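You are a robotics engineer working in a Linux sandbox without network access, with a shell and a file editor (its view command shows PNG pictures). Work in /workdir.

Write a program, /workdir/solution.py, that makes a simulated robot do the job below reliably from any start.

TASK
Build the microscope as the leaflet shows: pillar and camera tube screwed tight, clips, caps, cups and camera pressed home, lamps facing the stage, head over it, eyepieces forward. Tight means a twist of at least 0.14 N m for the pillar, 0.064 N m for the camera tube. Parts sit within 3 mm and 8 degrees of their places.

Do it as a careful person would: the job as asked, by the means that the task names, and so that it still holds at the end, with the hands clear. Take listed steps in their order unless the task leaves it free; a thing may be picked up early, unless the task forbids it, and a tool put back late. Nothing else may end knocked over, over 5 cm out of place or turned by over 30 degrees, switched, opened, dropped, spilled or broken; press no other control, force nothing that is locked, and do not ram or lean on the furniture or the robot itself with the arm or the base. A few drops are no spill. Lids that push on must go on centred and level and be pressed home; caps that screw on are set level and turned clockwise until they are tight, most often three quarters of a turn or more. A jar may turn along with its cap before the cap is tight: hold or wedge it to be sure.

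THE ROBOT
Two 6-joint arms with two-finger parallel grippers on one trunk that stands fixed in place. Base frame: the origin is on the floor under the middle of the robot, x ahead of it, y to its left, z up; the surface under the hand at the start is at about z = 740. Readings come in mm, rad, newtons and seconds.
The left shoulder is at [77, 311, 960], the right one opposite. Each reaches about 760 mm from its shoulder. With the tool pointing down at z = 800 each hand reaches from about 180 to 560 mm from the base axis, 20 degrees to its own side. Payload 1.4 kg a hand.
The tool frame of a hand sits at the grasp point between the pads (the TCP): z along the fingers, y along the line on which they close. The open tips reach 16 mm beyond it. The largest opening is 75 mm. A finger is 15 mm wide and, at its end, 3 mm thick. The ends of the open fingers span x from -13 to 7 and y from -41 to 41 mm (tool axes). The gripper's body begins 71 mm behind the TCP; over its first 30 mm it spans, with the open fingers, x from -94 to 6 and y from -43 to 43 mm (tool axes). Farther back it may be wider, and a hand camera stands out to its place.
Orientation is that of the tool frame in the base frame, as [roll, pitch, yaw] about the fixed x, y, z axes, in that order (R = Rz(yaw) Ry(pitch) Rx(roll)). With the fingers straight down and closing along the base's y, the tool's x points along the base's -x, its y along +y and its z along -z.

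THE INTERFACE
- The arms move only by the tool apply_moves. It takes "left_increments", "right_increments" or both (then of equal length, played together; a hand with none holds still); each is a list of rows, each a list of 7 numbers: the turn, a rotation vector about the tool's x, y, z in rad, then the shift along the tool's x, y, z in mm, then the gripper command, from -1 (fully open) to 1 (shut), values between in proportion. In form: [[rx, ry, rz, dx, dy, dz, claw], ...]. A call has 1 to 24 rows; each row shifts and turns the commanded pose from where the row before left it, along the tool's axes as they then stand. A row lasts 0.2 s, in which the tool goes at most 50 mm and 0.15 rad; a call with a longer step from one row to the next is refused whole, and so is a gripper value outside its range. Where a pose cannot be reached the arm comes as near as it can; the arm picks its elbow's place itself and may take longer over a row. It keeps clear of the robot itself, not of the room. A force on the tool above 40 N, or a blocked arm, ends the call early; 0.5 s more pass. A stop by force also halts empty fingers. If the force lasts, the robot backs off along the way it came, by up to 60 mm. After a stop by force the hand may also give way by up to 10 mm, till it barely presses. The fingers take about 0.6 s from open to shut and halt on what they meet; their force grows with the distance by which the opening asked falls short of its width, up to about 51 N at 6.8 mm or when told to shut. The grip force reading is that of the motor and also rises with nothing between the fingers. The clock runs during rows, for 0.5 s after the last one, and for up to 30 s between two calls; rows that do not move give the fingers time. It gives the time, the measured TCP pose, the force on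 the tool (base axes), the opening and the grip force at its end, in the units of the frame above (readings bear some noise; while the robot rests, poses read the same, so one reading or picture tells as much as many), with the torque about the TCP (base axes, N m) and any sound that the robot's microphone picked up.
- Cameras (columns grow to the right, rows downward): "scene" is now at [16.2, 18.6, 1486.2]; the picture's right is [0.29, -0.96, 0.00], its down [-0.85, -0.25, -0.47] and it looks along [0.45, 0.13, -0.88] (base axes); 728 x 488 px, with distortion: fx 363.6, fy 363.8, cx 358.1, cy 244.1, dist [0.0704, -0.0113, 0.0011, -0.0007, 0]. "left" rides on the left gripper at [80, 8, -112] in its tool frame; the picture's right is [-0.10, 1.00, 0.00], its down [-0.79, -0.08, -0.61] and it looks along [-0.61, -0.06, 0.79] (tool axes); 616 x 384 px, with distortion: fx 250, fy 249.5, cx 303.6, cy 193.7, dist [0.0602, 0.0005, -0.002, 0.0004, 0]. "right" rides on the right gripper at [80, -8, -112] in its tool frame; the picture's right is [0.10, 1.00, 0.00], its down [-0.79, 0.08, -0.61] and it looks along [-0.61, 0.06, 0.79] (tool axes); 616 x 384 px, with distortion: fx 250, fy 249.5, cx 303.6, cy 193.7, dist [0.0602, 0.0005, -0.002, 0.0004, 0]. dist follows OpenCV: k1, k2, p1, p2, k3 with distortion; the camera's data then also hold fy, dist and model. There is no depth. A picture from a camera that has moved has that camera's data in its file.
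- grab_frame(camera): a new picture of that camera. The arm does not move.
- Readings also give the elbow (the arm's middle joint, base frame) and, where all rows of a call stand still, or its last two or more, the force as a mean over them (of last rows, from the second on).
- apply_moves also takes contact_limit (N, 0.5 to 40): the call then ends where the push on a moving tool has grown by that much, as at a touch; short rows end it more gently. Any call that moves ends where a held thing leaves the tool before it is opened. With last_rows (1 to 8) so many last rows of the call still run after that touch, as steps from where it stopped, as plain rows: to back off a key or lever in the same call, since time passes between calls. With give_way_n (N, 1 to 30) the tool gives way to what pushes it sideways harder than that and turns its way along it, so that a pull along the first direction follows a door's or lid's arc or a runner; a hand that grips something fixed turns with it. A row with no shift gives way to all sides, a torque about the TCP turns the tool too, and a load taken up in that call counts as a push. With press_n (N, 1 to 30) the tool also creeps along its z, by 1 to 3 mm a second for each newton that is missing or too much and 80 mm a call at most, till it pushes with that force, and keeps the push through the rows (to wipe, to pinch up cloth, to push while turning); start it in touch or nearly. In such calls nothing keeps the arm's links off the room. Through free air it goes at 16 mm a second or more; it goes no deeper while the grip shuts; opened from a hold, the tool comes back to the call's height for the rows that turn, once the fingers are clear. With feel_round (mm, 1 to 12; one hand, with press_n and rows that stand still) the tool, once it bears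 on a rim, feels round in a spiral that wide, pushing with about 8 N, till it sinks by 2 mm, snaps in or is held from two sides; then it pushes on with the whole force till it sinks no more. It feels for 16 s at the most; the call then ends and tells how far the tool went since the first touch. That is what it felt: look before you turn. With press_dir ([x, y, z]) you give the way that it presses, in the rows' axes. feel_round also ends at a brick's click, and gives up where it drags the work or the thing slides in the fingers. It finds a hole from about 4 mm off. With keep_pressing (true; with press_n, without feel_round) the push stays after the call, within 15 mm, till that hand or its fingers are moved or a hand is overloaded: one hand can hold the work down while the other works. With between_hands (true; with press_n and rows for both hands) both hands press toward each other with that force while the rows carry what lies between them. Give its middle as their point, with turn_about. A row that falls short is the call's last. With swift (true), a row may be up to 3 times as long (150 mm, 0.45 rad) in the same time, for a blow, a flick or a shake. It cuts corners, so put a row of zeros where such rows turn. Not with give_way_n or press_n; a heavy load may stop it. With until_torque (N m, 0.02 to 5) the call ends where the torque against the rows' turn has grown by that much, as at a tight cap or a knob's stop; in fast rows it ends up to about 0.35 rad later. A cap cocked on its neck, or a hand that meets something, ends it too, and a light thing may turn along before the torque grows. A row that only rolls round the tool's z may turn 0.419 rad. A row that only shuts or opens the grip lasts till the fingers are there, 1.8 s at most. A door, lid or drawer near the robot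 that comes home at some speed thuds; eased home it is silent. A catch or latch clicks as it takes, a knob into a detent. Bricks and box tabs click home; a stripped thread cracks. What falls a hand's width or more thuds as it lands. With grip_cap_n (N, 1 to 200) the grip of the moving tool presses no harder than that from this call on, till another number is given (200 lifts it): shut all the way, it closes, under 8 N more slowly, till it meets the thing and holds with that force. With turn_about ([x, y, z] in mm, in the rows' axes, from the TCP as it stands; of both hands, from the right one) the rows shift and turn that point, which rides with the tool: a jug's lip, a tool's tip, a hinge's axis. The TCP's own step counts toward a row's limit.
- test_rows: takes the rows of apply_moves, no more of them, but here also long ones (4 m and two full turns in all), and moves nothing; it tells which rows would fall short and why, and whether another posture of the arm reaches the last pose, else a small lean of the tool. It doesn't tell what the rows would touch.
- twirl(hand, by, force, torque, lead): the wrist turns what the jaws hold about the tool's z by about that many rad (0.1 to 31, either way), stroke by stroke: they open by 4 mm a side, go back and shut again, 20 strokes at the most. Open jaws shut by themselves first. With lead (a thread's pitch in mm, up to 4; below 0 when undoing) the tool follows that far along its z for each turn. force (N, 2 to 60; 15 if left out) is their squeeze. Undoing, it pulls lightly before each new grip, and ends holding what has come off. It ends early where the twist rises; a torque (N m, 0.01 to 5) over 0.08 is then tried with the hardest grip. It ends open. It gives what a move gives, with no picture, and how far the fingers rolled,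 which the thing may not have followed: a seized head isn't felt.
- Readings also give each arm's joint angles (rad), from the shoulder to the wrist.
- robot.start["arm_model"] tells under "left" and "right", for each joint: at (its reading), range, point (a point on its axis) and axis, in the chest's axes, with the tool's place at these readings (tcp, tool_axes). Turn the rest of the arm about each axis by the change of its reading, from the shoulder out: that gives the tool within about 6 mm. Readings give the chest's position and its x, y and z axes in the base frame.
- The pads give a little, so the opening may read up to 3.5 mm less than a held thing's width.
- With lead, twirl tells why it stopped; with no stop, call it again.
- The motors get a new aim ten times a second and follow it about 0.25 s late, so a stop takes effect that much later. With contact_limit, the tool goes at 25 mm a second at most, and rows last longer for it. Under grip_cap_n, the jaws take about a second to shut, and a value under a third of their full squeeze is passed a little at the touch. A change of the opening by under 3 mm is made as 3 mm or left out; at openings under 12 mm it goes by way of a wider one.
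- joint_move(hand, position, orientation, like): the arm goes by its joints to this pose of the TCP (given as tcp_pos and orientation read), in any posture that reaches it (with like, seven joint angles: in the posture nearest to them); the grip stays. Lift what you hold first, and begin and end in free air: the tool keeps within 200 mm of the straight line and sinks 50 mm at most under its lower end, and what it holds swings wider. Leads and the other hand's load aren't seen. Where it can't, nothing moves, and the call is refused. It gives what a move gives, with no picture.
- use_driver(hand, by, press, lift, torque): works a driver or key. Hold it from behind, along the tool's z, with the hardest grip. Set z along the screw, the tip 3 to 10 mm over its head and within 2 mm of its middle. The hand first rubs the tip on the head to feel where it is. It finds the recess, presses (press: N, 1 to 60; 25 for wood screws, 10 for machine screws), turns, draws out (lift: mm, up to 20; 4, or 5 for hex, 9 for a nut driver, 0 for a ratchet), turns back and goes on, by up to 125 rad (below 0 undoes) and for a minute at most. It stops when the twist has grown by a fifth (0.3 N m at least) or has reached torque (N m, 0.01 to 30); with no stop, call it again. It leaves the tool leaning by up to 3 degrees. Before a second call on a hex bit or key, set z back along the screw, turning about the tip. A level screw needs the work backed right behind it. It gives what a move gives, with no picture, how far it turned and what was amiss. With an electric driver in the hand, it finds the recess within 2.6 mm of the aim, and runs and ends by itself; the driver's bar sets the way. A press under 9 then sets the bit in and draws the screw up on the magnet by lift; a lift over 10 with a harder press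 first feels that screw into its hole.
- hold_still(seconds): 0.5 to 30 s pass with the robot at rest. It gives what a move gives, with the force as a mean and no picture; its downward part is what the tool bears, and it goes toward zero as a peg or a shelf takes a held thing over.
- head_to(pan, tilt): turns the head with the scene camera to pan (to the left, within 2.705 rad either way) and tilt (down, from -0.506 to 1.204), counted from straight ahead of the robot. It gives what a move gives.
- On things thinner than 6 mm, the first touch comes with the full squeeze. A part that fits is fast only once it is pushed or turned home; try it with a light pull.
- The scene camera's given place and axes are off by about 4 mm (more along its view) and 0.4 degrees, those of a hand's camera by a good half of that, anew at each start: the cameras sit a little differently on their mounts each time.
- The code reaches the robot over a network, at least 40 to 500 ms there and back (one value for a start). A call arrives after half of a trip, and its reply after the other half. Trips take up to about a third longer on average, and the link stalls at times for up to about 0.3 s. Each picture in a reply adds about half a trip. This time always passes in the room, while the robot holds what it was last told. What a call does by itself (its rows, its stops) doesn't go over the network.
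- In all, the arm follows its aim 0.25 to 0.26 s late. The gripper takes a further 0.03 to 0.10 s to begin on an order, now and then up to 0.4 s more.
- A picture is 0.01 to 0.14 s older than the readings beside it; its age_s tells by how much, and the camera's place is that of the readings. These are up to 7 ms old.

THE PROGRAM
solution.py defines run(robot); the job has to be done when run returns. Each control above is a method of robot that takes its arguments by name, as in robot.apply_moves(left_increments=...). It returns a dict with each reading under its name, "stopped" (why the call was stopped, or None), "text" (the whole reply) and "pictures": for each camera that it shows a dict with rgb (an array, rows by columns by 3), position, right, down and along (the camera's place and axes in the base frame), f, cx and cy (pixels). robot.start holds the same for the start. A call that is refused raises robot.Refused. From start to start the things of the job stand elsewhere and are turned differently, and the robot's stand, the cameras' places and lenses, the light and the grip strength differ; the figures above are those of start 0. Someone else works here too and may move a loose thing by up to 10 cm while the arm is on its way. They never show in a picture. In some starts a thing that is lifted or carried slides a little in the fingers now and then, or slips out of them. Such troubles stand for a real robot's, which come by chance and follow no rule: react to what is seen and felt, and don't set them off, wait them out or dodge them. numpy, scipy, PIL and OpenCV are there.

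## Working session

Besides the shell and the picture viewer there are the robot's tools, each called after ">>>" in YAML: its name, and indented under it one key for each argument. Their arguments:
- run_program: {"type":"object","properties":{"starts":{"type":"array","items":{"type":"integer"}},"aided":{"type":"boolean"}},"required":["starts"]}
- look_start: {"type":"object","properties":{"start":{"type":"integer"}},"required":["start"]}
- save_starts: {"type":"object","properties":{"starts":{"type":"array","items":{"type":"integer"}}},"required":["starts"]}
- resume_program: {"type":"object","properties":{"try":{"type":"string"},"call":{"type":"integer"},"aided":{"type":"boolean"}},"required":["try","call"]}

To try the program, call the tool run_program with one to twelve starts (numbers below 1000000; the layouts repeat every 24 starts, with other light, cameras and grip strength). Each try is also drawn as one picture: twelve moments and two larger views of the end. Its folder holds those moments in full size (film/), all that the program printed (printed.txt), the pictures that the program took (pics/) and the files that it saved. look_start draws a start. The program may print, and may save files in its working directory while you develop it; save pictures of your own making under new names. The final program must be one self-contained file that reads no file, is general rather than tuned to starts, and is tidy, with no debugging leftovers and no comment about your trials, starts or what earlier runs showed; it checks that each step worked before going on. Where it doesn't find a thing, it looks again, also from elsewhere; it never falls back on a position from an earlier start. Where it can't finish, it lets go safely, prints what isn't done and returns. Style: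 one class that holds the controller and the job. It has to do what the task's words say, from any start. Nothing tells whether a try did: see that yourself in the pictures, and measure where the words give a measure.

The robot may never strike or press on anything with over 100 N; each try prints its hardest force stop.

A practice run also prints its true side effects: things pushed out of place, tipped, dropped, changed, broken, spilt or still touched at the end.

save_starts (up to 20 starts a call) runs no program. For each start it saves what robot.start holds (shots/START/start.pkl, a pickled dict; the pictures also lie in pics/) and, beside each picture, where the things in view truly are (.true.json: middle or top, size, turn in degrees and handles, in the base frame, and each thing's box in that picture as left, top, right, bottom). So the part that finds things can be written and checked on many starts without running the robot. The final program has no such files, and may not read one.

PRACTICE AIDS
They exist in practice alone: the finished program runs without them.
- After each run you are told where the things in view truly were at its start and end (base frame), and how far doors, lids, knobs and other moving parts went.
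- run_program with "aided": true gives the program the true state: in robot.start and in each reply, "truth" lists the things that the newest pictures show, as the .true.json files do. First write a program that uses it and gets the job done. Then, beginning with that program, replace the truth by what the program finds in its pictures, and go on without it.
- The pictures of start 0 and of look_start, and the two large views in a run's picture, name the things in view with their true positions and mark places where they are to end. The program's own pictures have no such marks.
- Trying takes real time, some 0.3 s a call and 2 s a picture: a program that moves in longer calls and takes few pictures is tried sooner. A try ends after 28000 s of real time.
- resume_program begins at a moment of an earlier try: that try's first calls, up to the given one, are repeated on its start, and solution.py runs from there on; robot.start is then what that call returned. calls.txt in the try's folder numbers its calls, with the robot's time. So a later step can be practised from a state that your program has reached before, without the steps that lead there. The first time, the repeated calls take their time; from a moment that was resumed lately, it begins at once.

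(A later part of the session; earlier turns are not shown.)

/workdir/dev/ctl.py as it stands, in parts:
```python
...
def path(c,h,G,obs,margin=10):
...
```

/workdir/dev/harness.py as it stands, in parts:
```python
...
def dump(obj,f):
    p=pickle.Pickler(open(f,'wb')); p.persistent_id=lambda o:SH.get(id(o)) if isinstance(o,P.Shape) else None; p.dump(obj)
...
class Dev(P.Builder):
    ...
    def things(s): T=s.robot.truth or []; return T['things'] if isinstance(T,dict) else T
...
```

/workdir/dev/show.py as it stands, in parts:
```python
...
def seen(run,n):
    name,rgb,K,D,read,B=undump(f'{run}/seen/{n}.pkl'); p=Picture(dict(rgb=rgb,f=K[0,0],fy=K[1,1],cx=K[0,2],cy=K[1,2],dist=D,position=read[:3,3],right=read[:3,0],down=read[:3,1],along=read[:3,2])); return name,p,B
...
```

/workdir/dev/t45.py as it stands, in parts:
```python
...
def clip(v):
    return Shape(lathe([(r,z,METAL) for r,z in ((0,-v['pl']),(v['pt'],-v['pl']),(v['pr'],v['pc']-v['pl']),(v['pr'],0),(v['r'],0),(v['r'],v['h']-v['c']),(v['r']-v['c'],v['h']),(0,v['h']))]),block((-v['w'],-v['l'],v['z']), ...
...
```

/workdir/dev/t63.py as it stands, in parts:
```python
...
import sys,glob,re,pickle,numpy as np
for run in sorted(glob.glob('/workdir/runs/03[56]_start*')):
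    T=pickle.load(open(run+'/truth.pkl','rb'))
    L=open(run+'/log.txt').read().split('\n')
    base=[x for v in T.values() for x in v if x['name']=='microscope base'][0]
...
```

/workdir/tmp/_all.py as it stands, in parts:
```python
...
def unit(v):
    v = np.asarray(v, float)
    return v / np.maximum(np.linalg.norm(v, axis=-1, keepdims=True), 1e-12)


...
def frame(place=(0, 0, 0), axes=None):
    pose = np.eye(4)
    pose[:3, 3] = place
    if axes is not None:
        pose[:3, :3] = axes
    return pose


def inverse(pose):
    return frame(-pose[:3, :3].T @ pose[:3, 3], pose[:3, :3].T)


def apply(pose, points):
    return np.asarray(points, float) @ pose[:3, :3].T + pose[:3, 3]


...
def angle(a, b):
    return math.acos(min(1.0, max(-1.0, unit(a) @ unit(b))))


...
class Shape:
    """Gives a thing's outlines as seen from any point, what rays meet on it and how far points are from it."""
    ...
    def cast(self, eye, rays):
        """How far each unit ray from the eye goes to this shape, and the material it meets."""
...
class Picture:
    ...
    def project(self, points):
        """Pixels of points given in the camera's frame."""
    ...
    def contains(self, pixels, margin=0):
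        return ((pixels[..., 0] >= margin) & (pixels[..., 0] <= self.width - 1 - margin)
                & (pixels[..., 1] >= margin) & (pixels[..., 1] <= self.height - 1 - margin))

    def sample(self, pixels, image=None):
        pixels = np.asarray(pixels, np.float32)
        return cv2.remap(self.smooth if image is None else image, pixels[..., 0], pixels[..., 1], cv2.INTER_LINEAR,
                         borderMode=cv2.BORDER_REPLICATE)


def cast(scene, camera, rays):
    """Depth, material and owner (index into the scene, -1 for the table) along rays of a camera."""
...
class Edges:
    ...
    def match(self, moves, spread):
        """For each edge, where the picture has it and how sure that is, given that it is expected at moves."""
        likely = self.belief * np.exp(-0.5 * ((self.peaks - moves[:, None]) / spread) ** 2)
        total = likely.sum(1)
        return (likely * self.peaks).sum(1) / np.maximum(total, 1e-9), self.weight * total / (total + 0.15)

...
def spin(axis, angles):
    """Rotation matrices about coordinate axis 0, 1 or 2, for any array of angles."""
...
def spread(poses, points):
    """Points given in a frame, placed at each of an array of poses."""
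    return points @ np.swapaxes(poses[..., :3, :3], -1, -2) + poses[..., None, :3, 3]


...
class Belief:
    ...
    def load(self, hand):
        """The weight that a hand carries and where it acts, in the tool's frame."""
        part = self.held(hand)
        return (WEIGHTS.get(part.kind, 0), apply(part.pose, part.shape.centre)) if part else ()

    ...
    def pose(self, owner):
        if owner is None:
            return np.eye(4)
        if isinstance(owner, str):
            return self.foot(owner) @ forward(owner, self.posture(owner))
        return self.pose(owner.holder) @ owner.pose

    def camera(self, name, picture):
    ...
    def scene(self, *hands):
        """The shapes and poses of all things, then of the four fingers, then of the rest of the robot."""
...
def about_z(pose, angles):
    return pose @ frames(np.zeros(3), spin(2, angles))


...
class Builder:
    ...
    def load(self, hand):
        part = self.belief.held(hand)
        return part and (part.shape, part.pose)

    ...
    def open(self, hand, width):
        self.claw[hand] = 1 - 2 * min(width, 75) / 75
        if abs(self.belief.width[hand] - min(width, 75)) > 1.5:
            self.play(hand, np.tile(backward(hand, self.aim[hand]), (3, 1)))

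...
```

```bash
cd /workdir; cat src/k_control.py
```

```text
# ---------------------------------------------------------------- the controller and the job

STIFFNESS = np.array([80, 78, 80, 20, 10, 10.0])
FRICTION = np.array([4.3, 4.3, 4.3, 5.5, 6, 6.5]) * 1e-3
SQUEEZE = {"filter": 12, "plate": 15, "cap": 35, "cup": 28, "eyepiece": 30, "sleeve": 25, "tube": 30}
SCREWS = {"pillar": SimpleNamespace(squeeze=35, press=2, twist=0.21, strokes=1, turns=4, lead=1.5, last=200 * DEG),
          "tube": SimpleNamespace(squeeze=16, press=6, twist=0.15, strokes=2, turns=3, lead=1.0, last=50 * DEG)}
ASKEW = {"clip": 4 * DEG, "lamp": 4 * DEG, "arm": 0.9 * DEG, "head": 2.5 * DEG}


def likeliest(misses, catch):
    """Where best to aim for a seat's mouth, counted from where it is seen, when a part has met its rim at these spots."""
    spots = np.mgrid[-4:4.1:0.25, -4:4.1:0.25].reshape(2, -1).T * catch
    likely = (1 + ((spots / catch) ** 2).sum(1) / 6) ** -3
    for miss in misses:
        likely *= 1 - 0.85 * np.exp(-(np.linalg.norm(spots - miss, axis=1) / catch) ** 4)
    return spots[(np.exp(-cdist(spots, spots, "sqeuclidean") / (1 + catch ** 2)) @ likely).argmax()]


class Trouble(Exception):
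    """A step has not worked."""


class Builder:
    """Builds the microscope."""

    def __init__(self, robot):
        self.robot, self.belief = robot, Belief()
        self.aim = {hand: tool_pose(robot.start, hand) for hand in SIDE}
        self.claw = {hand: -1.0 for hand in SIDE}
        self.drift = {hand: 20 for hand in SIDE}
        self.steps, self.snapped, self.missing = leaflet_steps(), False, []
        self.random, self.setbacks = np.random.default_rng(0), (Trouble, robot.Refused, np.linalg.LinAlgError)
        self.take(robot.start)

    # ------------------------------------------------------------ moving the arms

    def take(self, reply):
        self.reply = reply
        for sound in re.findall("snap|click|pop", "".join(re.findall("^heard.*", reply["text"], re.MULTILINE))):
            self.snapped = sound != "pop"
        for hand in SIDE:
            self.belief.take_reading(hand, joint_angles(reply, hand), reply[hand + "_width"])

    def play(self, hand, aims, **options):
        """Commands one posture after another, counted as the joints read."""
        rows, last = [], self.aim[hand]
        for aim in forward(hand, np.clip(aims, JOINT_LOW + 0.01, JOINT_HIGH - 0.01)):
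            step = difference(aim, last)
            count = int(max(np.linalg.norm(step[:3]) / 48, np.linalg.norm(step[3:]) / 0.14)) + 1
            rows += [nudged(last, step * (i + 1) / count) for i in range(count)]
            last = aim
        for first in range(0, len(rows), 24):
            poses = [self.aim[hand]] + rows[first:first + 24]
            steps = [inverse(a) @ b for a, b in zip(poses, poses[1:])]
            increments = [[*rotvec(step).tolist(), *step[:3, 3].tolist(), self.claw[hand]] for step in steps]
            self.take(self.robot.apply_moves(**{hand + "_increments": increments}, **options))
            self.aim[hand], self.drift[hand] = poses[-1], self.drift[hand] + 1
            if self.reply["stopped"] or "commanded pose" in self.reply["text"] or "out of reach" in self.reply["text"]:
                self.aim[hand], self.belief.push[hand] = tool_pose(self.reply, hand), np.zeros(6)
                self.drift[hand] += 20
                if "left the tool" in self.reply["text"]:
                    self.gripped = np.inf
                raise Trouble(f"the {hand} arm stopped: {self.reply['stopped'] or 'out of reach'}")

    def lead(self, hand, read):
        """By how much the command has to lead an arm's joints for its load."""
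        return (burden(hand, read) - burden(hand, read, *self.belief.load(hand))) / STIFFNESS

    def friction(self, hand, read):
        """By how much friction holds an arm's joints back from their command."""
        return FRICTION + 0.08 * np.abs(self.belief.torques(hand, read)) / STIFFNESS

    def follow(self, hand, path, speed=36):
        """Eases the joints through these readings, with the command ahead by what friction will hold back."""
        start, friction = self.belief.read[hand], self.friction(hand, path[-1])
        path = np.vstack([start, path])
        path = np.vstack([start] + [np.linspace(a, b, 2 + int(np.abs(b - a).max() / 0.1))[1:] for a, b in zip(path, path[1:])])
        tools = forward(hand, path)
        steps = np.array([difference(b, a) for a, b in zip(tools, tools[1:])])
        far = np.maximum(np.linalg.norm(steps[:, :3], axis=1), 330 * np.linalg.norm(steps[:, 3:], axis=1)) + 1e-6
        rows = far.sum() / speed
        count = math.ceil(min(rows + 5, 4 + 6 * rows))
        tick = np.arange(count) + 1.0
        pace = np.minimum(1, np.minimum(tick / 3, ((count + 1 - tick) / 5) ** 1.6))
        marks, along = np.cumsum(pace) / pace.sum() * far.sum(), np.append(0, np.cumsum(far))
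        wanted = np.column_stack([np.interp(marks, along, joint) for joint in path.T])
        lead, end_lead = self.lead(hand, start), self.lead(hand, path[-1])
        lag = backward(hand, self.aim[hand]) - start - lead - self.belief.push[hand] / STIFFNESS
        way, aims = np.clip(lag / friction, -1, 1), []
        for i, (before, row) in enumerate(zip(np.vstack([start, wanted]), wanted)):
            coming = wanted[min(i + 2, count - 1)] - before
            way = np.where(np.abs(coming) > 0.0015, np.clip(way + np.sign(coming), -1, 1), way)
            aims.append(row + lead + (end_lead - lead) * marks[i] / marks[-1] + friction * way)
        self.belief.push[hand] = np.zeros(6)
        self.play(hand, np.array(aims))

    def reading(self, hand, tool):
        """What an arm's joints read when its tool truly has this pose."""
        joints = backward(hand, inverse(self.belief.foot(hand)) @ tool)
        return joints - self.belief.bend(hand, joints - self.belief.bend(hand, joints))

    def load(self, hand):
        part = self.belief.held(hand)
        return part and (part.shape, part.pose)

    def heavy(self, hand):
        return self.belief.load(hand)[:1] > (0.35,)

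    def room(self, hand, width=None):
        """The least gap that an arm leaves as it stands, with its fingers as they are or at this opening."""
        belief = self.belief
        return min(Space(belief, hand).clearance(belief.posture(hand), belief.width[hand] if width is None else width, self.load(hand)))

    def route(self, hand, posture):
        belief = self.belief
        return Space(belief, hand).route(belief.posture(hand), posture, belief.width[hand], self.load(hand))

    def anchor(self, hand):
        """Commands the present pose outright now and then, since a long chain of increments drifts."""
        aim = self.aim[hand]
        if self.drift[hand] > 12 and self.room(hand) > 8:
            with contextlib.suppress(self.robot.Refused):
                self.take(self.robot.joint_move(hand=hand, position=aim[:3, 3].tolist(), like=list(self.reply[hand + "_joint angles"]),
                                                orientation=Rotation.from_matrix(aim[:3, :3]).as_euler("xyz").tolist()))
                self.drift[hand] = 0

    def travel(self, hand, posture):
        """Goes to a posture by a way that is free."""
        route = self.route(hand, posture)
        if route is None and self.room(hand) < 20:
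            self.back_off(hand, 50)
            route = self.route(hand, posture)
        if route is None:
            raise Trouble(f"the {hand} arm finds no free way")
        self.anchor(hand)
        speed = 18 if self.heavy(hand) else 28 if self.load(hand) else 36
        self.follow(hand, [joints - self.belief.bend(hand, joints) for joints in route], speed)
        self.anchor(hand)

    def go(self, hand, tool):
        self.travel(hand, Space(self.belief, hand).postures(tool))

    def slide(self, hand, tool, speed=8):
        """Takes the tool to a pose along a straight line."""
        start = self.belief.pose(hand)
        step = difference(tool, start)
        shares = np.linspace(0, 1, 2 + int(np.linalg.norm(step[:3]) / 15))[1:]
        path = np.array([self.reading(hand, nudged(start, share * step)) for share in shares])
        if slack(path).min() < -0.02:
            raise Trouble(f"the {hand} arm cannot reach")
        self.follow(hand, path, speed)

    def withdraw(self, hand, *steps):
        """Shifts the tool by the first of these steps, or of their halves, that leaves most room, as far as the arm reaches."""
        belief, space = self.belief, Space(self.belief, hand)
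        tools = np.array([[shifted(belief.pose(hand), share * scale * step) for share in (0.25, 0.5, 1)]
                          for scale in (1, 0.5) for step in steps])
        reads = np.clip(space.postures(tools) - space.bend, JOINT_LOW + 0.02, JOINT_HIGH - 0.02)
        room = np.minimum(*space.clearance(reads + space.bend, belief.width[hand], self.load(hand)))
        astray = np.linalg.norm((space.tools(reads + space.bend) - tools)[..., :3, 3], axis=-1).max(1)
        merit = np.minimum(room.min(1), 0) + 0.05 * np.minimum(room[:, -1], 10) - 0.4 * np.arange(len(tools)) - 0.5 * astray
        self.follow(hand, reads[merit.argmax()], 12)

    def back_off(self, hand, far):
        back = -self.belief.pose(hand)[:3, 2]
        self.withdraw(hand, far * back, far * unit(Z + back), far * Z)

    def relax(self, hand):
        """Takes back all of an arm's push."""
        read = self.belief.read[hand]
        self.belief.push[hand] = np.zeros(6)
        self.play(hand, np.linspace(backward(hand, self.aim[hand]), read + self.lead(hand, read), 4)[1:])

    def settle(self, hand, tool, point=None, loose=None, tolerance=0.8):
        """Brings a point that rides with the tool to where it is at this pose, less exactly along the loose direction.

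        The last millimetres are left to the wrist, and to the joints that friction lets go on the way they went."""
        point, weigh = tool[:3, 3] if point is None else point, np.eye(6) * [1, 1, 1, 55, 55, 55]
        if loose is not None:
            weigh[:3, :3] -= 0.8 * np.outer(loose, loose)
        for _ in range(9 if loose is None else 14):
            read, friction = self.belief.read[hand], self.friction(hand, self.belief.read[hand])
            steps = both(self.belief.foot(hand)) @ lever(point - tool[:3, 3]) @ jacobian(hand, self.belief.posture(hand))
            moves, miss = weigh @ steps, weigh @ lever(point - tool[:3, 3]) @ difference(tool, self.belief.pose(hand))
            if np.linalg.norm(miss[:3]) < tolerance and np.linalg.norm(miss[3:]) < 1.1 * tolerance:
                break
            aim = backward(hand, self.aim[hand])
            lag = aim - read - self.lead(hand, read)
            if np.linalg.norm(steps[:3] @ (lag - np.clip(lag, -1.3 * friction, 1.3 * friction))) > 12 + 5 * self.heavy(hand):
                self.note("STRAINED", (lag * 1e3).round().tolist())
                self.relax(hand)
                break
            miss *= min(1, 9 / np.linalg.norm(miss[:3]))
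            way = np.clip(lag / friction, -1, 1)
            jump = np.linalg.norm(moves, axis=0) * friction * 0.2
            choices = []
            for free in (np.array([*arm, 1, 1, 1], bool) for arm in np.ndindex(2, 2, 2)):
                turn = np.zeros(6)
                turn[free] = np.linalg.lstsq(moves[:, free], miss, rcond=None)[0]
                risk = (jump * free * np.where(turn * way > 0, 0.7, 1.5))
                choices.append((np.sum((moves @ turn - miss) ** 2) + risk @ risk, turn))
            turn = min(choices, key=lambda choice: choice[0])[1]
            turn *= np.abs(turn) * np.linalg.norm(moves, axis=0) > 0.25
            back = friction * (np.sign(turn) * np.maximum(0.6 - way * np.sign(turn), 0) - 0.8 * way * (turn == 0))
            self.play(hand, aim + np.outer([0.6, 1, 1, 1], back) + np.outer([0.1, 0.45, 0.75, 0.9], turn))
        return lever(point - tool[:3, 3]) @ difference(tool, self.belief.pose(hand))

    def fall(self, hand, point):
        """The step of a point that rides with the tool when the shoulder alone lowers it by a radian."""
        return self.belief.foot(hand)[:3, :3] @ jacobian(hand, self.belief.posture(hand), apply(inverse(self.belief.foot(hand)), point))[:3, 1]

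    def dip(self, hand, point, axis, depth):
        """Moves a point that rides with the tool against an axis by the shoulder alone, which makes for a sure path.

        Friction holds the other joints. If the point meets something, it bears on it with a few newtons."""
        read, aim = self.belief.read[hand], backward(hand, self.aim[hand])
        inside, rest, way = apply(inverse(self.belief.pose(hand)), point), read + self.lead(hand, read), np.sign(depth)
        end = rest[1] + way * self.friction(hand, read)[1] - depth / (self.fall(hand, point) @ axis)
        aims = np.tile((aim + rest) / 2, (4, 1))
        for extra in (0, 0.005, 0.010, 0.016):
            aims[:, 1] = np.linspace(backward(hand, self.aim[hand])[1], end + way * extra, 5)[1:]
            self.play(hand, aims)
            if way * ((point - apply(self.belief.pose(hand), inside)) @ axis - depth) > -0.6:
                break

    def bear(self, hand, path, point, forces, **options):
        """Runs through tool poses while a point that rides with the tool pushes with these forces, one for each."""
        belief = self.belief
        inside, aims, last, way = apply(inverse(belief.pose(hand)), point), [], belief.read[hand], np.zeros(6)
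        belief.push[hand] = np.zeros(6)
        for tool, force in zip(path, np.broadcast_to(forces, (len(path), 3))):
            read = self.reading(hand, tool)
            if slack(read) < -0.12:
                raise Trouble(f"the {hand} arm cannot reach")
            push = jacobian(hand, read, apply(forward(hand, read), inside))[:3].T @ force * 1e-3
            way = np.where(np.abs(read - last) > 0.002, np.sign(read - last), way) * bool(aims)
            way[1] = way[1] or 0.8 * np.clip(push[1] / 0.5, -1, 1)
            give = 1 / STIFFNESS + belief.errors[belief.span(hand, FLEX)]
            aims.append(read + self.lead(hand, read) + push * give + way * self.friction(hand, read))
            last = read
        belief.push[hand] = push
        self.play(hand, np.array(aims), **options)

    def twist(self, hand, pose):
        """The torque in N m that a tool gives about the z axis of a pose."""
        arm = (self.belief.pose(hand)[:3, 3] - pose[:3, 3]) * 1e-3
        return -(self.reply[hand + "_wrist_torque"] + cross(arm, self.reply[hand + "_wrist_force"])) @ pose[:3, 2]

    def open(self, hand, width):
        self.claw[hand] = 1 - 2 * min(width, 75) / 75
        if abs(self.belief.width[hand] - min(width, 75)) > 1.5:
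            self.play(hand, np.tile(backward(hand, self.aim[hand]), (3, 1)))

    def narrow(self, hand, width):
        """Closes empty fingers as far as this opening, once they have nothing between them."""
        if width < self.belief.width[hand]:
            for _ in range(3):
                if min(self.room(hand, opening) for opening in np.linspace(width, self.belief.width[hand], 6)) < 4:
                    self.back_off(hand, 35)
            self.open(hand, width)

    def shut(self, hand, force):
        self.claw[hand] = 1.0
        self.play(hand, np.tile(backward(hand, self.aim[hand]), (3, 1)), grip_cap_n=force)
        return self.belief.width[hand]

    def park(self, hand):
        if np.abs(self.belief.read[hand] - PARK).max() > 0.2:
            self.travel(hand, PARK)
```

```bash
cd /workdir/dev; cat > t64.py <<'EOF'
"blade ridge scan vs truth"
from show import *
import re
def blade(picture, camera, scene, pose, yaws):
    strip = np.array([[[(side * (3.6 + x), -y, 3.2) for x in (-1.8, -0.6, 0.6, 1.8)] for y in np.linspace(8, 37, 15)] for side in (1, -1)])
    inside = spread(inverse(camera) @ about_z(pose, yaws), strip.reshape(-1, 3)).reshape(len(yaws), *strip.shape)
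    pixels = picture.project(inside)
    grey = picture.sample(pixels.reshape(len(yaws), -1, 2)).mean(-1).reshape(pixels.shape[:-1])
    grey = (grey[:, :, :-1] + grey[:, :, 1:]) / 2
    strength = np.clip((np.ptp(grey, axis=-1) - 3) / (0.06 * grey.max(-1) + 3), 0, 1)
    rim = inside[..., ::3, :] + 0.25 * (inside[..., ::3, :] - inside[..., ::-3, :])
    depth, material, _ = (v.reshape(rim.shape[:-1]) for v in cast(scene, camera, unit(rim.reshape(-1, 3))))
    plain = (depth > np.linalg.norm(rim, axis=-1) - 3).all(-1) & (material[..., 0] == material[..., 1]) & picture.contains(pixels, 2).all(-1)
    plain = plain[..., :-1] & plain[..., 1:]
    return (strength * plain).sum(-1), plain.sum(-1)
out=[]
for run in sorted(glob.glob('/workdir/runs/03[56]_start*'))[int(sys.argv[1])::2]:
    T=pickle.load(open(run+'/truth.pkl','rb')); ns=set()
    for l in open(run+'/log.txt'):
        m=re.match(r'(\d+) (confirm clip|bearing clip)',l)
        if m and os.path.exists(f'{run}/seen/{m[1]}.pkl'): ns.add(int(m[1]))
    for n in sorted(ns):
        name,p,B=seen(run,n); C=B.camera(name,p)[0]
        for t in B.things:
            if t.kind!='clip' or not t.seat: continue
            P=B.pose(t); s=P[:3,3]-C[:3,3]
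            cs=[x for x in T.get(n,[]) if x['name'].endswith('clip')]; bs=[x for x in T.get(n,[]) if x['name'].endswith('base')]
            if not cs or not bs or np.linalg.norm(s)>330: continue
            b=B.of('base')[0]; e=apply(b.pose,b.shape.middle)-bs[0]['centre']
            x=min(cs,key=lambda x:np.linalg.norm(apply(P,6*Z)-e-x['centre']+spin(2,x['yaw']*DEG)@[0,-16,0]))
            if np.linalg.norm((P[:3,3]-e-x['centre']+spin(2,x['yaw']*DEG)@[0,-16,0])[:2])>12: continue
            true=(x['yaw']-bs[0]['yaw']+180)%360-180
            H=b.pose@frame(t.pose[:3,3]); yaws=np.arange(-90,90)*2*DEG; t0=time.time()
            sc=B.scene(); sc[B.things.index(t)]=(POST,P) if 0 else (t.shape,NOWHERE)
            f,c=blade(p,C,sc,H,yaws)
            out.append((run[-11:],n,true,f,c,angle(s,-Z)/DEG,np.linalg.norm(s),time.time()-t0))
pickle.dump(out,open('/workdir/tmp/t64_%s.pkl'%sys.argv[1],'wb'))
EOF
(python t64.py 0 & python t64.py 1; wait); cat > t65.py <<'EOF'
import pickle,numpy as np
O=sum((pickle.load(open('/workdir/tmp/t64_%d.pkl'%i,'rb')) for i in (0,1)),[])
Y=np.arange(-90,90)*2
R=[]
for run,n,true,f,c,a,d,t in O:
    M=(f-0.3*c).sum(1)
    b=M.argmax(); far=np.abs((Y-Y[b]+180)%360-180)>20; near=np.abs((Y-Y[b]+180)%360-180)<=12
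    w=np.maximum(M-0.6*M[b],0)*near; y=Y[b]+(w*((Y-Y[b]+180)%360-180)).sum()/max(w.sum(),1e-6)
    err=(y-true+180)%360-180
    R.append((err,M[b],M[far].max(),a,d))
    if abs(err)>4 and M[b]>4: print(run,n,'true',true,'err %.0f best %.1f second %.1f view %.0f %.0f'%R[-1],'at true %.1f/%d'%(M[int((true+180)/2)%180],c[int((true+180)/2)%180].sum()))
R=np.array(R); print(len(R),np.mean([o[-1] for o in O]))
for lo,hi in((-9,2),(2,4),(4,6),(6,8),(8,11),(11,15),(15,30)):
    k=(R[:,1]>lo)&(R[:,1]<=hi); print(lo,hi,k.sum(),'good',(np.abs(R[k,0])<4).sum(),'sd',R[k&(np.abs(R[:,0])<8),0].std().round(1))
EOF
python t65.py
```

```text
035_start10 771 true -48.0 err -87 best 19.6 second 18.6 view 85 188 at true 8.1/18
035_start10 771 true -1.0 err -138 best 15.6 second 14.1 view 85 223 at true 11.9/19
035_start10 792 true -1.0 err 8 best 12.3 second 8.2 view 53 184 at true 8.9/19
035_start14 305 true 11.0 err 78 best 16.2 second 14.7 view 85 184 at true 4.8/12
035_start14 392 true 11.0 err -114 best 19.6 second 12.7 view 85 227 at true 6.2/14
035_start14 392 true -13.0 err -97 best 19.6 second 14.6 view 84 186 at true 1.6/10
035_start14 411 true -2.0 err 6 best 11.0 second 6.0 view 53 178 at true 9.0/19
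035_start19 539 true 0.0 err 88 best 15.1 second 12.6 view 84 191 at true 4.2/27
035_start19 539 true -1.0 err -53 best 7.9 second 6.1 view 85 235 at true -2.2/28
035_start21 303 true 1.0 err -89 best 15.8 second 12.8 view 85 184 at true 7.6/16
035_start21 442 true 1.0 err 6 best 14.8 second 10.9 view 9 198 at true 14.0/20
035_start21 524 true 1.0 err 101 best 11.1 second 6.3 view 9 199 at true 6.3/9
035_start21 542 true 1.0 err -5 best 11.9 second 5.0 view 49 177 at true 10.8/19
035_start21 542 true 1.0 err 4 best 14.7 second 7.5 view 49 173 at true 11.0/18
035_start23 248 true -88.0 err -93 best 19.6 second 16.4 view 84 186 at true 16.4/28
035_start23 265 true 1.0 err -5 best 13.8 second 4.7 view 37 185 at true 12.7/19
035_start23 743 true -58.0 err -88 best 19.6 second 17.4 view 83 188 at true 11.1/22
035_start23 743 true 1.0 err -145 best 19.6 second 19.0 view 84 210 at true 10.4/28
035_start23 764 true 0.0 err 5 best 13.7 second 7.3 view 39 187 at true 12.9/19
035_start23 764 true 1.0 err -7 best 14.0 second 6.7 view 40 189 at true 10.4/20
/035_start5 417 true -76.0 err -94 best 19.6 second 19.6 view 86 180 at true 1.9/28
/035_start5 459 true -3.0 err -180 best 14.4 second 12.0 view 62 179 at true 10.7/16
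/035_start5 547 true -3.0 err 55 best 18.6 second 17.3 view 85 218 at true 11.6/23
/035_start5 547 true -34.0 err -105 best 19.6 second 17.7 view 84 186 at true 9.2/23
/035_start5 566 true -3.0 err -150 best 15.0 second 14.6 view 63 191 at true 13.2/19
/035_start5 566 true -7.0 err -161 best 16.9 second 10.9 view 61 178 at true 10.3/21
/035_start5 592 true -1.0 err 180 best 12.6 second 11.1 view 60 179 at true 7.8/16
/036_start0 287 true -112.0 err -98 best 19.6 second 15.2 view 83 182 at true 13.0/28
/036_start0 716 true -68.0 err -28 best 15.6 second 12.6 view 3 184 at true 9.1/13
/036_start0 719 true -68.0 err 22 best 12.6 second 9.2 view 40 191 at true 9.2/28
/036_start0 753 true 80.0 err 18 best 12.3 second 6.8 view 31 179 at true 5.0/19
/036_start0 756 true -68.0 err 146 best 4.1 second 4.1 view 23 164 at true 0.0/0
/036_start0 778 true -68.0 err 148 best 4.1 second 0.7 view 21 150 at true 0.0/0
/036_start0 781 true -68.0 err 13 best 9.9 second 4.2 view 49 190 at true 6.6/15
/036_start0 1866 true 80.0 err -9 best 16.6 second 13.8 view 54 262 at true 11.2/28
/036_start0 1902 true -68.0 err -19 best 6.8 second 4.3 view 20 191 at true 2.1/3
/036_start0 1905 true 80.0 err -147 best 4.5 second 4.0 view 50 240 at true 0.0/0
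036_start18 375 true -44.0 err -16 best 16.3 second 8.7 view 48 176 at true 13.5/28
036_start18 395 true -77.0 err 17 best 15.2 second 9.0 view 50 172 at true 13.1/28
036_start18 515 true -45.0 err -112 best 19.6 second 18.9 view 85 182 at true 8.2/26
036_start18 515 true -77.0 err -64 best 19.6 second 10.1 view 86 207 at true 4.6/24
/036_start3 316 true -78.0 err -93 best 19.6 second 17.0 view 83 182 at true 9.2/24
/036_start3 586 true -77.0 err -10 best 13.2 second 3.4 view 30 153 at true 11.5/17
/036_start3 607 true -78.0 err 5 best 17.9 second 5.7 view 48 211 at true 10.7/28
/036_start3 612 true -78.0 err 163 best 17.3 second 11.2 view 30 134 at true 0.0/0
/036_start3 651 true -71.0 err -14 best 16.1 second 4.6 view 43 163 at true 12.8/20
/036_start3 651 true -77.0 err 161 best 16.7 second 9.3 view 30 137 at true 0.0/0
/036_start3 669 true -77.0 err 164 best 17.6 second 13.3 view 38 176 at true 12.3/28
/036_start3 672 true -88.0 err -5 best 16.1 second 12.6 view 48 161 at true 15.3/22
/036_start3 672 true -77.0 err -176 best 17.6 second 15.7 view 35 133 at true 1.4/2
/036_start3 1804 true -88.0 err -60 best 4.2 second 3.4 view 36 231 at true 2.1/3
/036_start3 1924 true -78.0 err 167 best 18.9 second 9.7 view 16 236 at true 9.6/16
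/036_start7 387 true -69.0 err -107 best 19.6 second 18.2 view 85 181 at true 10.6/28
/036_start7 392 true -69.0 err -13 best 16.9 second 12.4 view 51 175 at true 15.0/28
/036_start7 534 true -27.0 err -14 best 15.3 second 7.0 view 52 172 at true 8.9/26
/036_start7 536 true -27.0 err -11 best 14.7 second 10.6 view 44 177 at true 10.1/21
/036_start7 558 true -19.0 err -12 best 16.9 second 10.4 view 46 161 at true 9.9/19
/036_start7 624 true -19.0 err -8 best 16.1 second 5.7 view 29 161 at true 12.1/20
/036_start7 683 true -24.0 err -13 best 9.3 second 7.5 view 11 195 at true 5.6/8
/036_start7 715 true -24.0 err -139 best 19.6 second 18.8 view 82 174 at true 14.5/28
/036_start7 721 true -24.0 err -6 best 18.0 second 13.2 view 50 188 at true 13.2/21
/036_start7 1947 true -2.0 err 12 best 9.8 second 4.6 view 22 228 at true 9.1/13
035_start11 236 true -69.0 err -92 best 19.6 second 12.0 view 81 175 at true 5.1/24
035_start11 258 true -10.0 err -6 best 12.1 second 5.9 view 55 183 at true 9.6/20
035_start11 397 true -31.0 err -89 best 19.6 second 15.2 view 85 181 at true 5.0/23
035_start11 397 true -5.0 err -91 best 15.6 second 12.5 view 86 221 at true -2.4/22
035_start11 416 true -1.0 err 7 best 11.7 second 9.5 view 53 184 at true 9.2/19
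035_start11 416 true -5.0 err -5 best 11.6 second 5.7 view 52 179 at true 10.1/17
035_start15 281 true 21.0 err 71 best 17.5 second 14.0 view 85 180 at true 13.4/23
035_start20 450 true -26.0 err -101 best 19.6 second 16.2 view 83 183 at true 5.5/24
035_start20 562 true 2.0 err -143 best 17.2 second 13.8 view 87 221 at true 0.4/19
035_start20 562 true -31.0 err -106 best 19.6 second 19.6 view 86 183 at true 2.3/20
035_start20 606 true 2.0 err -7 best 13.5 second 6.7 view 47 180 at true 11.8/20
035_start22 340 true -1.0 err 92 best 14.0 second 12.4 view 84 185 at true 10.5/28
035_start22 483 true 1.0 err 8 best 14.9 second 3.8 view 17 190 at true 13.8/20
/035_start4 411 true -27.0 err 82 best 19.6 second 16.1 view 86 184 at true -2.9/16
/035_start4 451 true -14.0 err -8 best 19.6 second 16.1 view 76 178 at true 14.7/24
/035_start4 566 true -2.0 err -125 best 19.6 second 16.7 view 82 187 at true 10.0/26
/035_start4 566 true -14.0 err -107 best 15.4 second 13.0 view 83 225 at true 13.0/28
/035_start4 587 true 15.0 err -141 best 19.6 second 18.6 view 76 178 at true 10.8/16
/035_start4 587 true -14.0 err -5 best 19.4 second 16.8 view 79 216 at true 18.7/28
/035_start4 612 true -2.0 err -137 best 19.6 second 14.6 view 74 180 at true 14.5/21
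/035_start4 612 true -14.0 err -114 best 19.6 second 19.5 view 76 211 at true 17.0/25
/036_start1 328 true -69.0 err -99 best 19.6 second 15.1 view 83 183 at true 11.4/25
/036_start1 375 true -69.0 err -16 best 13.9 second 7.1 view 46 155 at true 8.5/28
/036_start1 390 true -143.0 err 14 best 13.3 second 5.7 view 40 185 at true 11.7/28
/036_start1 396 true -143.0 err 22 best 12.1 second 11.9 view 42 148 at true 11.7/17
/036_start1 440 true 149.0 err 4 best 19.1 second 9.5 view 48 166 at true 17.6/28
/036_start1 527 true -63.0 err -109 best 19.6 second 19.6 view 86 183 at true -1.4/28
/036_start1 527 true 149.0 err 52 best 18.2 second 12.1 view 86 195 at true 0.8/15
/036_start1 575 true 0.0 err 6 best 12.2 second 7.5 view 46 184 at true 9.4/19
/036_start1 575 true 149.0 err 13 best 6.5 second 3.5 view 39 164 at true 4.4/28
/036_start1 1473 true 150.0 err 25 best 10.3 second 6.2 view 39 234 at true 6.1/10
/036_start1 1480 true 1.0 err 11 best 11.8 second 6.3 view 25 224 at true 10.5/21
/036_start1 1480 true 150.0 err -20 best 14.3 second 11.5 view 33 242 at true 10.1/28
/036_start1 1515 true 149.0 err 8 best 12.6 second 5.0 view 20 188 at true 9.7/22
/036_start1 1521 true 1.0 err 155 best 6.8 second 5.1 view 57 221 at true 1.4/2
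/036_start1 1521 true 149.0 err -5 best 17.6 second 9.6 view 54 210 at true 17.5/28
/036_start1 1625 true 1.0 err -6 best 11.8 second 4.7 view 40 263 at true 10.5/15
/036_start1 1632 true 149.0 err -17 best 11.7 second 8.5 view 27 242 at true 0.3/28
036_start13 375 true 117.0 err -105 best 14.7 second 11.9 view 83 183 at true 6.3/16
036_start13 813 true 12.0 err -33 best 11.7 second 2.5 view 84 187 at true 0.0/0
036_start13 859 true 97.0 err 12 best 16.0 second 12.5 view 51 160 at true 14.0/25
036_start13 2106 true 12.0 err -21 best 9.0 second 7.9 view 34 222 at true 7.1/12
036_start17 302 true -54.0 err -106 best 19.6 second 15.6 view 83 183 at true 10.1/24
036_start17 325 true -35.0 err -17 best 16.0 second 7.8 view 50 159 at true 11.3/28
/036_start2 307 true -29.0 err -97 best 17.5 second 15.1 view 82 185 at true 15.0/28
/036_start2 613 true -4.0 err -128 best 19.6 second 19.2 view 81 205 at true 12.7/22
/036_start2 613 true -45.0 err -102 best 19.5 second 15.9 view 80 174 at true 12.3/19
/036_start2 678 true -4.0 err 121 best 6.5 second 5.0 view 28 208 at true 4.8/8
/036_start2 678 true -31.0 err -85 best 10.4 second 3.8 view 20 194 at true 0.0/0
/036_start2 703 true 0.0 err 6 best 11.4 second 3.5 view 40 185 at true 10.7/20
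/036_start2 1615 true -4.0 err -8 best 13.9 second 6.7 view 33 231 at true 12.0/18
/036_start2 1622 true -4.0 err 74 best 4.5 second 2.9 view 26 248 at true 0.0/0
/036_start6 1754 true 0.0 err 10 best 12.7 second 3.2 view 27 230 at true 11.2/19
/036_start6 1942 true 1.0 err -14 best 10.4 second 3.0 view 25 231 at true 6.3/9
/036_start8 712 true -165.0 err -12 best 19.6 second 16.0 view 85 174 at true 17.8/28
/036_start8 712 true -100.0 err -101 best 19.6 second 19.5 view 85 184 at true -5.0/28
/036_start8 735 true -165.0 err -110 best 19.6 second 17.0 view 58 193 at true 16.5/28
/036_start8 738 true -165.0 err -112 best 19.6 second 19.1 view 49 161 at true 17.9/28
/036_start8 740 true -165.0 err -87 best 16.9 second 10.8 view 31 139 at true 0.7/1
/036_start8 740 true -99.0 err -4 best 17.5 second 9.1 view 43 163 at true 17.2/26
/036_start8 761 true -165.0 err -111 best 19.6 second 18.3 view 45 174 at true 17.3/28
/036_start8 761 true -99.0 err 19 best 16.9 second 16.8 view 49 185 at true 16.3/28
/036_start8 764 true -165.0 err -109 best 19.5 second 16.8 view 42 160 at true 16.8/28
/036_start8 922 true -8.0 err 120 best 16.3 second 15.4 view 69 182 at true 14.0/20
/036_start8 944 true -8.0 err 129 best 16.8 second 15.4 view 68 181 at true 14.7/21
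/036_start8 961 true -8.0 err 128 best 16.8 second 15.4 view 67 181 at true 14.7/21
/036_start8 977 true -8.0 err 124 best 16.8 second 14.7 view 66 182 at true 14.0/20
/036_start8 992 true -8.0 err 126 best 16.8 second 14.4 view 66 182 at true 14.0/20
/036_start8 1015 true -8.0 err 127 best 16.4 second 14.7 view 66 180 at true 14.7/21
/036_start8 2262 true -165.0 err 5 best 19.4 second 9.8 view 45 239 at true 15.7/28
/036_start8 2269 true -165.0 err -11 best 11.7 second 2.4 view 39 261 at true 9.1/13
453 0.0700682456919689
-9 2 20 good 0 sd nan
2 4 12 good 0 sd 5.5
4 6 5 good 0 sd nan
6 8 7 good 2 sd 1.2
8 11 14 good 7 sd 2.0
11 15 128 good 91 sd 2.9
15 30 267 good 188 sd 1.8
numpy/_core/_methods.py:222: RuntimeWarning: Degrees of freedom <= 0 for slice
  ret = _var(a, axis=axis, dtype=dtype, out=out, ddof=ddof,
numpy/_core/_methods.py:180: RuntimeWarning: invalid value encountered in divide
  arrmean = um.true_divide(arrmean, div, out=arrmean,
numpy/_core/_methods.py:214: RuntimeWarning: invalid value encountered in scalar divide
  ret = ret.dtype.type(ret / rcount)
```

```bash
cd /workdir/dev; python - <<'EOF'
s=open('t64.py').read()
a=s.index('def blade'); b=s.index('out=[]')
s=s[:a]+'''POST=Shape(rod((0,0,0),(0,0,14.2),5.8,METAL))
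def blade(picture, camera, scene, pose, yaws):
    g=np.mgrid[-45:45.1:0.5,-45:45.1:0.5].transpose(1,2,0)
    inside=apply(inverse(camera)@pose,np.dstack([g,np.full(g.shape[:2],3.2)]).reshape(-1,3)).reshape(*g.shape[:2],3)
    pixels=picture.project(inside); grey=picture.sample(pixels).mean(-1)
    rays=unit(inside[::3,::3].reshape(-1,3)); depth,material,owner=cast(scene,camera,rays)
    z=apply(inverse(pose)@camera,rays*depth[:,None])[:,2]; n=len(inside[::3])
    return grey.astype(np.float16),(z.reshape(n,n).astype(np.float16),material.reshape(n,n).astype(np.int8),picture.contains(pixels[::3,::3],2))
'''+s[b:]
s=s.replace("(POST,P) if 0 else (t.shape,NOWHERE)","(POST,P)").replace("np.linalg.norm(s)>330","np.linalg.norm(s)>330 or angle(s,-Z)>64*DEG")
open('t64.py','w').write(s)
EOF
(python t64.py 0 & python t64.py 1; wait); cat > t65.py <<'EOF'
import pickle,numpy as np,cv2,sys
from scipy.ndimage import map_coordinates as mc, uniform_filter1d as uf, maximum_filter as mx, minimum_filter as mn
O=sum((pickle.load(open('/workdir/tmp/t64_%d.pkl'%i,'rb')) for i in (0,1)),[])
Y=np.arange(-90,90)*2; r=np.radians(Y)[:,None,None]
xs=np.arange(-6.5,6.6,0.5)[None,None]; ys=-np.arange(8,37.5,1.0)[None,:,None]
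U=(np.cos(r)*xs-np.sin(r)*ys+45)*2; V=(np.sin(r)*xs+np.cos(r)*ys+45)*2
T0,T1,W,PEN=map(float,sys.argv[1:5]); R=[]; bad=[]
for run,n,true,grey,(z,mat,ins),a,d,t in O:
    z=z.astype(float); plain=(mx(np.abs(z),2)<3)&(mx(mat,3)==mn(mat,3))&ins
    G=mc(grey.astype(float),[U,V],order=1,mode='nearest'); P=mc(plain.astype(float),[U/3,V/3],order=1,mode='nearest')>0.5
    D=(G[...,3:]-G[...,:-3])/(0.1*(G[...,3:]+G[...,:-3])/2+6)   # x=-5.75..5.75
    D=np.abs(uf(D,5,axis=1)); 
    E=[np.clip((D[...,k].max(-1)-T0)/T1,0,1) for k in(slice(3,7),slice(-7,-3))]; Q=[P[...,5:8].all(-1),P[...,-8:-5].all(-1)]
    e=np.array(E); q=np.array(Q); both=q.all(0)
    M=((e-PEN)*q).sum((0,2))*(1-W)/2+W*((e.min(0)-PEN)*both).sum(1)
    b=M.argmax(); dy=(Y-Y[b]+180)%360-180; far=np.abs(dy)>20; near=np.abs(dy)<=8
    w=np.maximum(M-0.6*M[b],0)*near; y=Y[b]+(w*dy).sum()/max(w.sum(),1e-6)
    err=(y-true+180)%360-180
    R.append((err,M[b],M[far].max(),a,d))
    if abs(err)>5 and M[b]>5 and len(sys.argv)>5: print(run,n,'true',true,'err %.0f best %.1f second %.1f view %.0f %.0f'%R[-1],'at true %.1f'%(M[int((true+180)/2)%180])); bad.append((grey,plain))
R=np.array(R); print(sys.argv[1:5],len(R),end=' ')
for lo,hi in((-9,2),(2,4),(4,6),(6,8),(8,11),(11,30)):
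    k=(R[:,1]>lo)&(R[:,1]<=hi); print('>%d: %d/%d/%d'%(lo,(np.abs(R[k,0])<4).sum(),(np.abs(R[k,0])<10).sum(),k.sum()),end='  ')
print()
if bad:
    ims=[np.dstack([g,g,g*np.where(cv2.resize(p.astype(np.uint8),g.shape,interpolation=0),1,0.6)]).astype(np.uint8) for g,p in bad[:28]]; ims+=[ims[0]*0]*(-len(ims)%7)
    cv2.imwrite('/workdir/tmp/m.png',np.vstack([np.hstack(ims[i:i+7]) for i in range(0,len(ims),7)]))
EOF
for a in "0.1 0.4 0.5 0.25" "0.15 0.6 0.5 0.2" "0.1 0.4 0 0.25" "0.1 0.4 0.8 0.2" "0.2 0.4 0.5 0.15" "0.1 0.8 0.5 0.15"; do python t65.py $a; done
```

```text
['0.1', '0.4', '0.5', '0.25'] 395 >-9: 1/1/35  >2: 2/3/8  >4: 2/3/7  >6: 4/6/7  >8: 30/32/38  >11: 272/276/300  
['0.15', '0.6', '0.5', '0.2'] 395 >-9: 2/2/41  >2: 3/4/5  >4: 9/9/14  >6: 11/12/15  >8: 33/34/42  >11: 261/262/278  
['0.1', '0.4', '0', '0.25'] 395 >-9: 0/0/17  >2: 1/1/16  >4: 2/3/10  >6: 2/2/5  >8: 7/8/15  >11: 298/304/332  
['0.1', '0.4', '0.8', '0.2'] 395 >-9: 1/1/36  >2: 2/3/8  >4: 1/3/8  >6: 5/7/9  >8: 35/38/43  >11: 263/266/291  
['0.2', '0.4', '0.5', '0.15'] 395 >-9: 1/1/36  >2: 3/4/8  >4: 1/1/4  >6: 4/7/10  >8: 22/23/28  >11: 281/284/309  
['0.1', '0.8', '0.5', '0.15'] 395 >-9: 2/2/38  >2: 3/4/8  >4: 8/8/14  >6: 9/10/13  >8: 30/31/37  >11: 266/266/285  
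```

```bash
cd /workdir/dev; python t65.py 0.15 0.6 0.5 0.2 v
```

```text
/036_start0 753 true 80.0 err 17 best 6.1 second 1.6 view 31 179 at true 1.9
/036_start0 1866 true 80.0 err -10 best 6.3 second 4.3 view 54 262 at true 2.2
036_start18 375 true -44.0 err -17 best 13.0 second 6.8 view 48 176 at true 8.2
/036_start3 612 true -78.0 err 161 best 12.4 second 3.7 view 30 134 at true 0.0
/036_start3 627 true -91.0 err 15 best 8.8 second 2.3 view 40 185 at true 6.3
/036_start3 651 true -71.0 err -16 best 13.1 second 3.1 view 43 163 at true 12.4
/036_start3 651 true -77.0 err 161 best 12.9 second 3.3 view 30 137 at true 0.4
/036_start3 666 true -88.0 err 18 best 6.9 second 5.2 view 41 184 at true 5.2
/036_start3 669 true -77.0 err 166 best 16.3 second 9.6 view 38 176 at true 7.7
/036_start3 672 true -77.0 err 165 best 16.2 second 4.9 view 35 133 at true 0.8
/036_start3 1924 true -78.0 err 167 best 21.0 second 9.0 view 16 236 at true 8.9
/036_start7 534 true -27.0 err -13 best 13.0 second 1.7 view 52 172 at true 2.7
/036_start1 375 true -69.0 err -14 best 10.0 second 4.2 view 46 155 at true 4.2
/036_start1 390 true -143.0 err 14 best 10.7 second 2.9 view 40 185 at true 5.6
/036_start1 437 true 149.0 err 20 best 6.0 second 4.0 view 40 184 at true 4.0
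/036_start1 1473 true 150.0 err 19 best 9.7 second 2.0 view 39 234 at true 3.4
/036_start1 1480 true 150.0 err -18 best 8.0 second 4.2 view 33 242 at true 5.2
/036_start1 1515 true 149.0 err 12 best 9.6 second 2.6 view 20 188 at true 7.3
036_start17 325 true -35.0 err -16 best 13.7 second 3.7 view 50 159 at true 6.4
/036_start8 447 true -165.0 err 16 best 11.9 second 1.8 view 50 185 at true 7.4
/036_start8 735 true -165.0 err -111 best 20.9 second 7.5 view 58 193 at true 7.5
/036_start8 735 true -99.0 err 17 best 13.8 second 7.3 view 57 184 at true 11.0
/036_start8 738 true -165.0 err -112 best 21.7 second 11.6 view 49 161 at true 10.2
/036_start8 738 true -99.0 err 15 best 13.1 second 5.5 view 53 173 at true 12.1
/036_start8 740 true -165.0 err -88 best 9.6 second 7.8 view 31 139 at true 1.0
/036_start8 761 true -165.0 err -110 best 18.5 second 13.8 view 45 174 at true 11.7
/036_start8 761 true -99.0 err 23 best 13.1 second 10.8 view 49 185 at true 10.8
/036_start8 2269 true -165.0 err -11 best 10.8 second 0.6 view 39 261 at true 5.9
['0.15', '0.6', '0.5', '0.2'] 395 >-9: 2/2/41  >2: 3/4/5  >4: 9/9/14  >6: 11/12/15  >8: 33/34/42  >11: 261/262/278  
```

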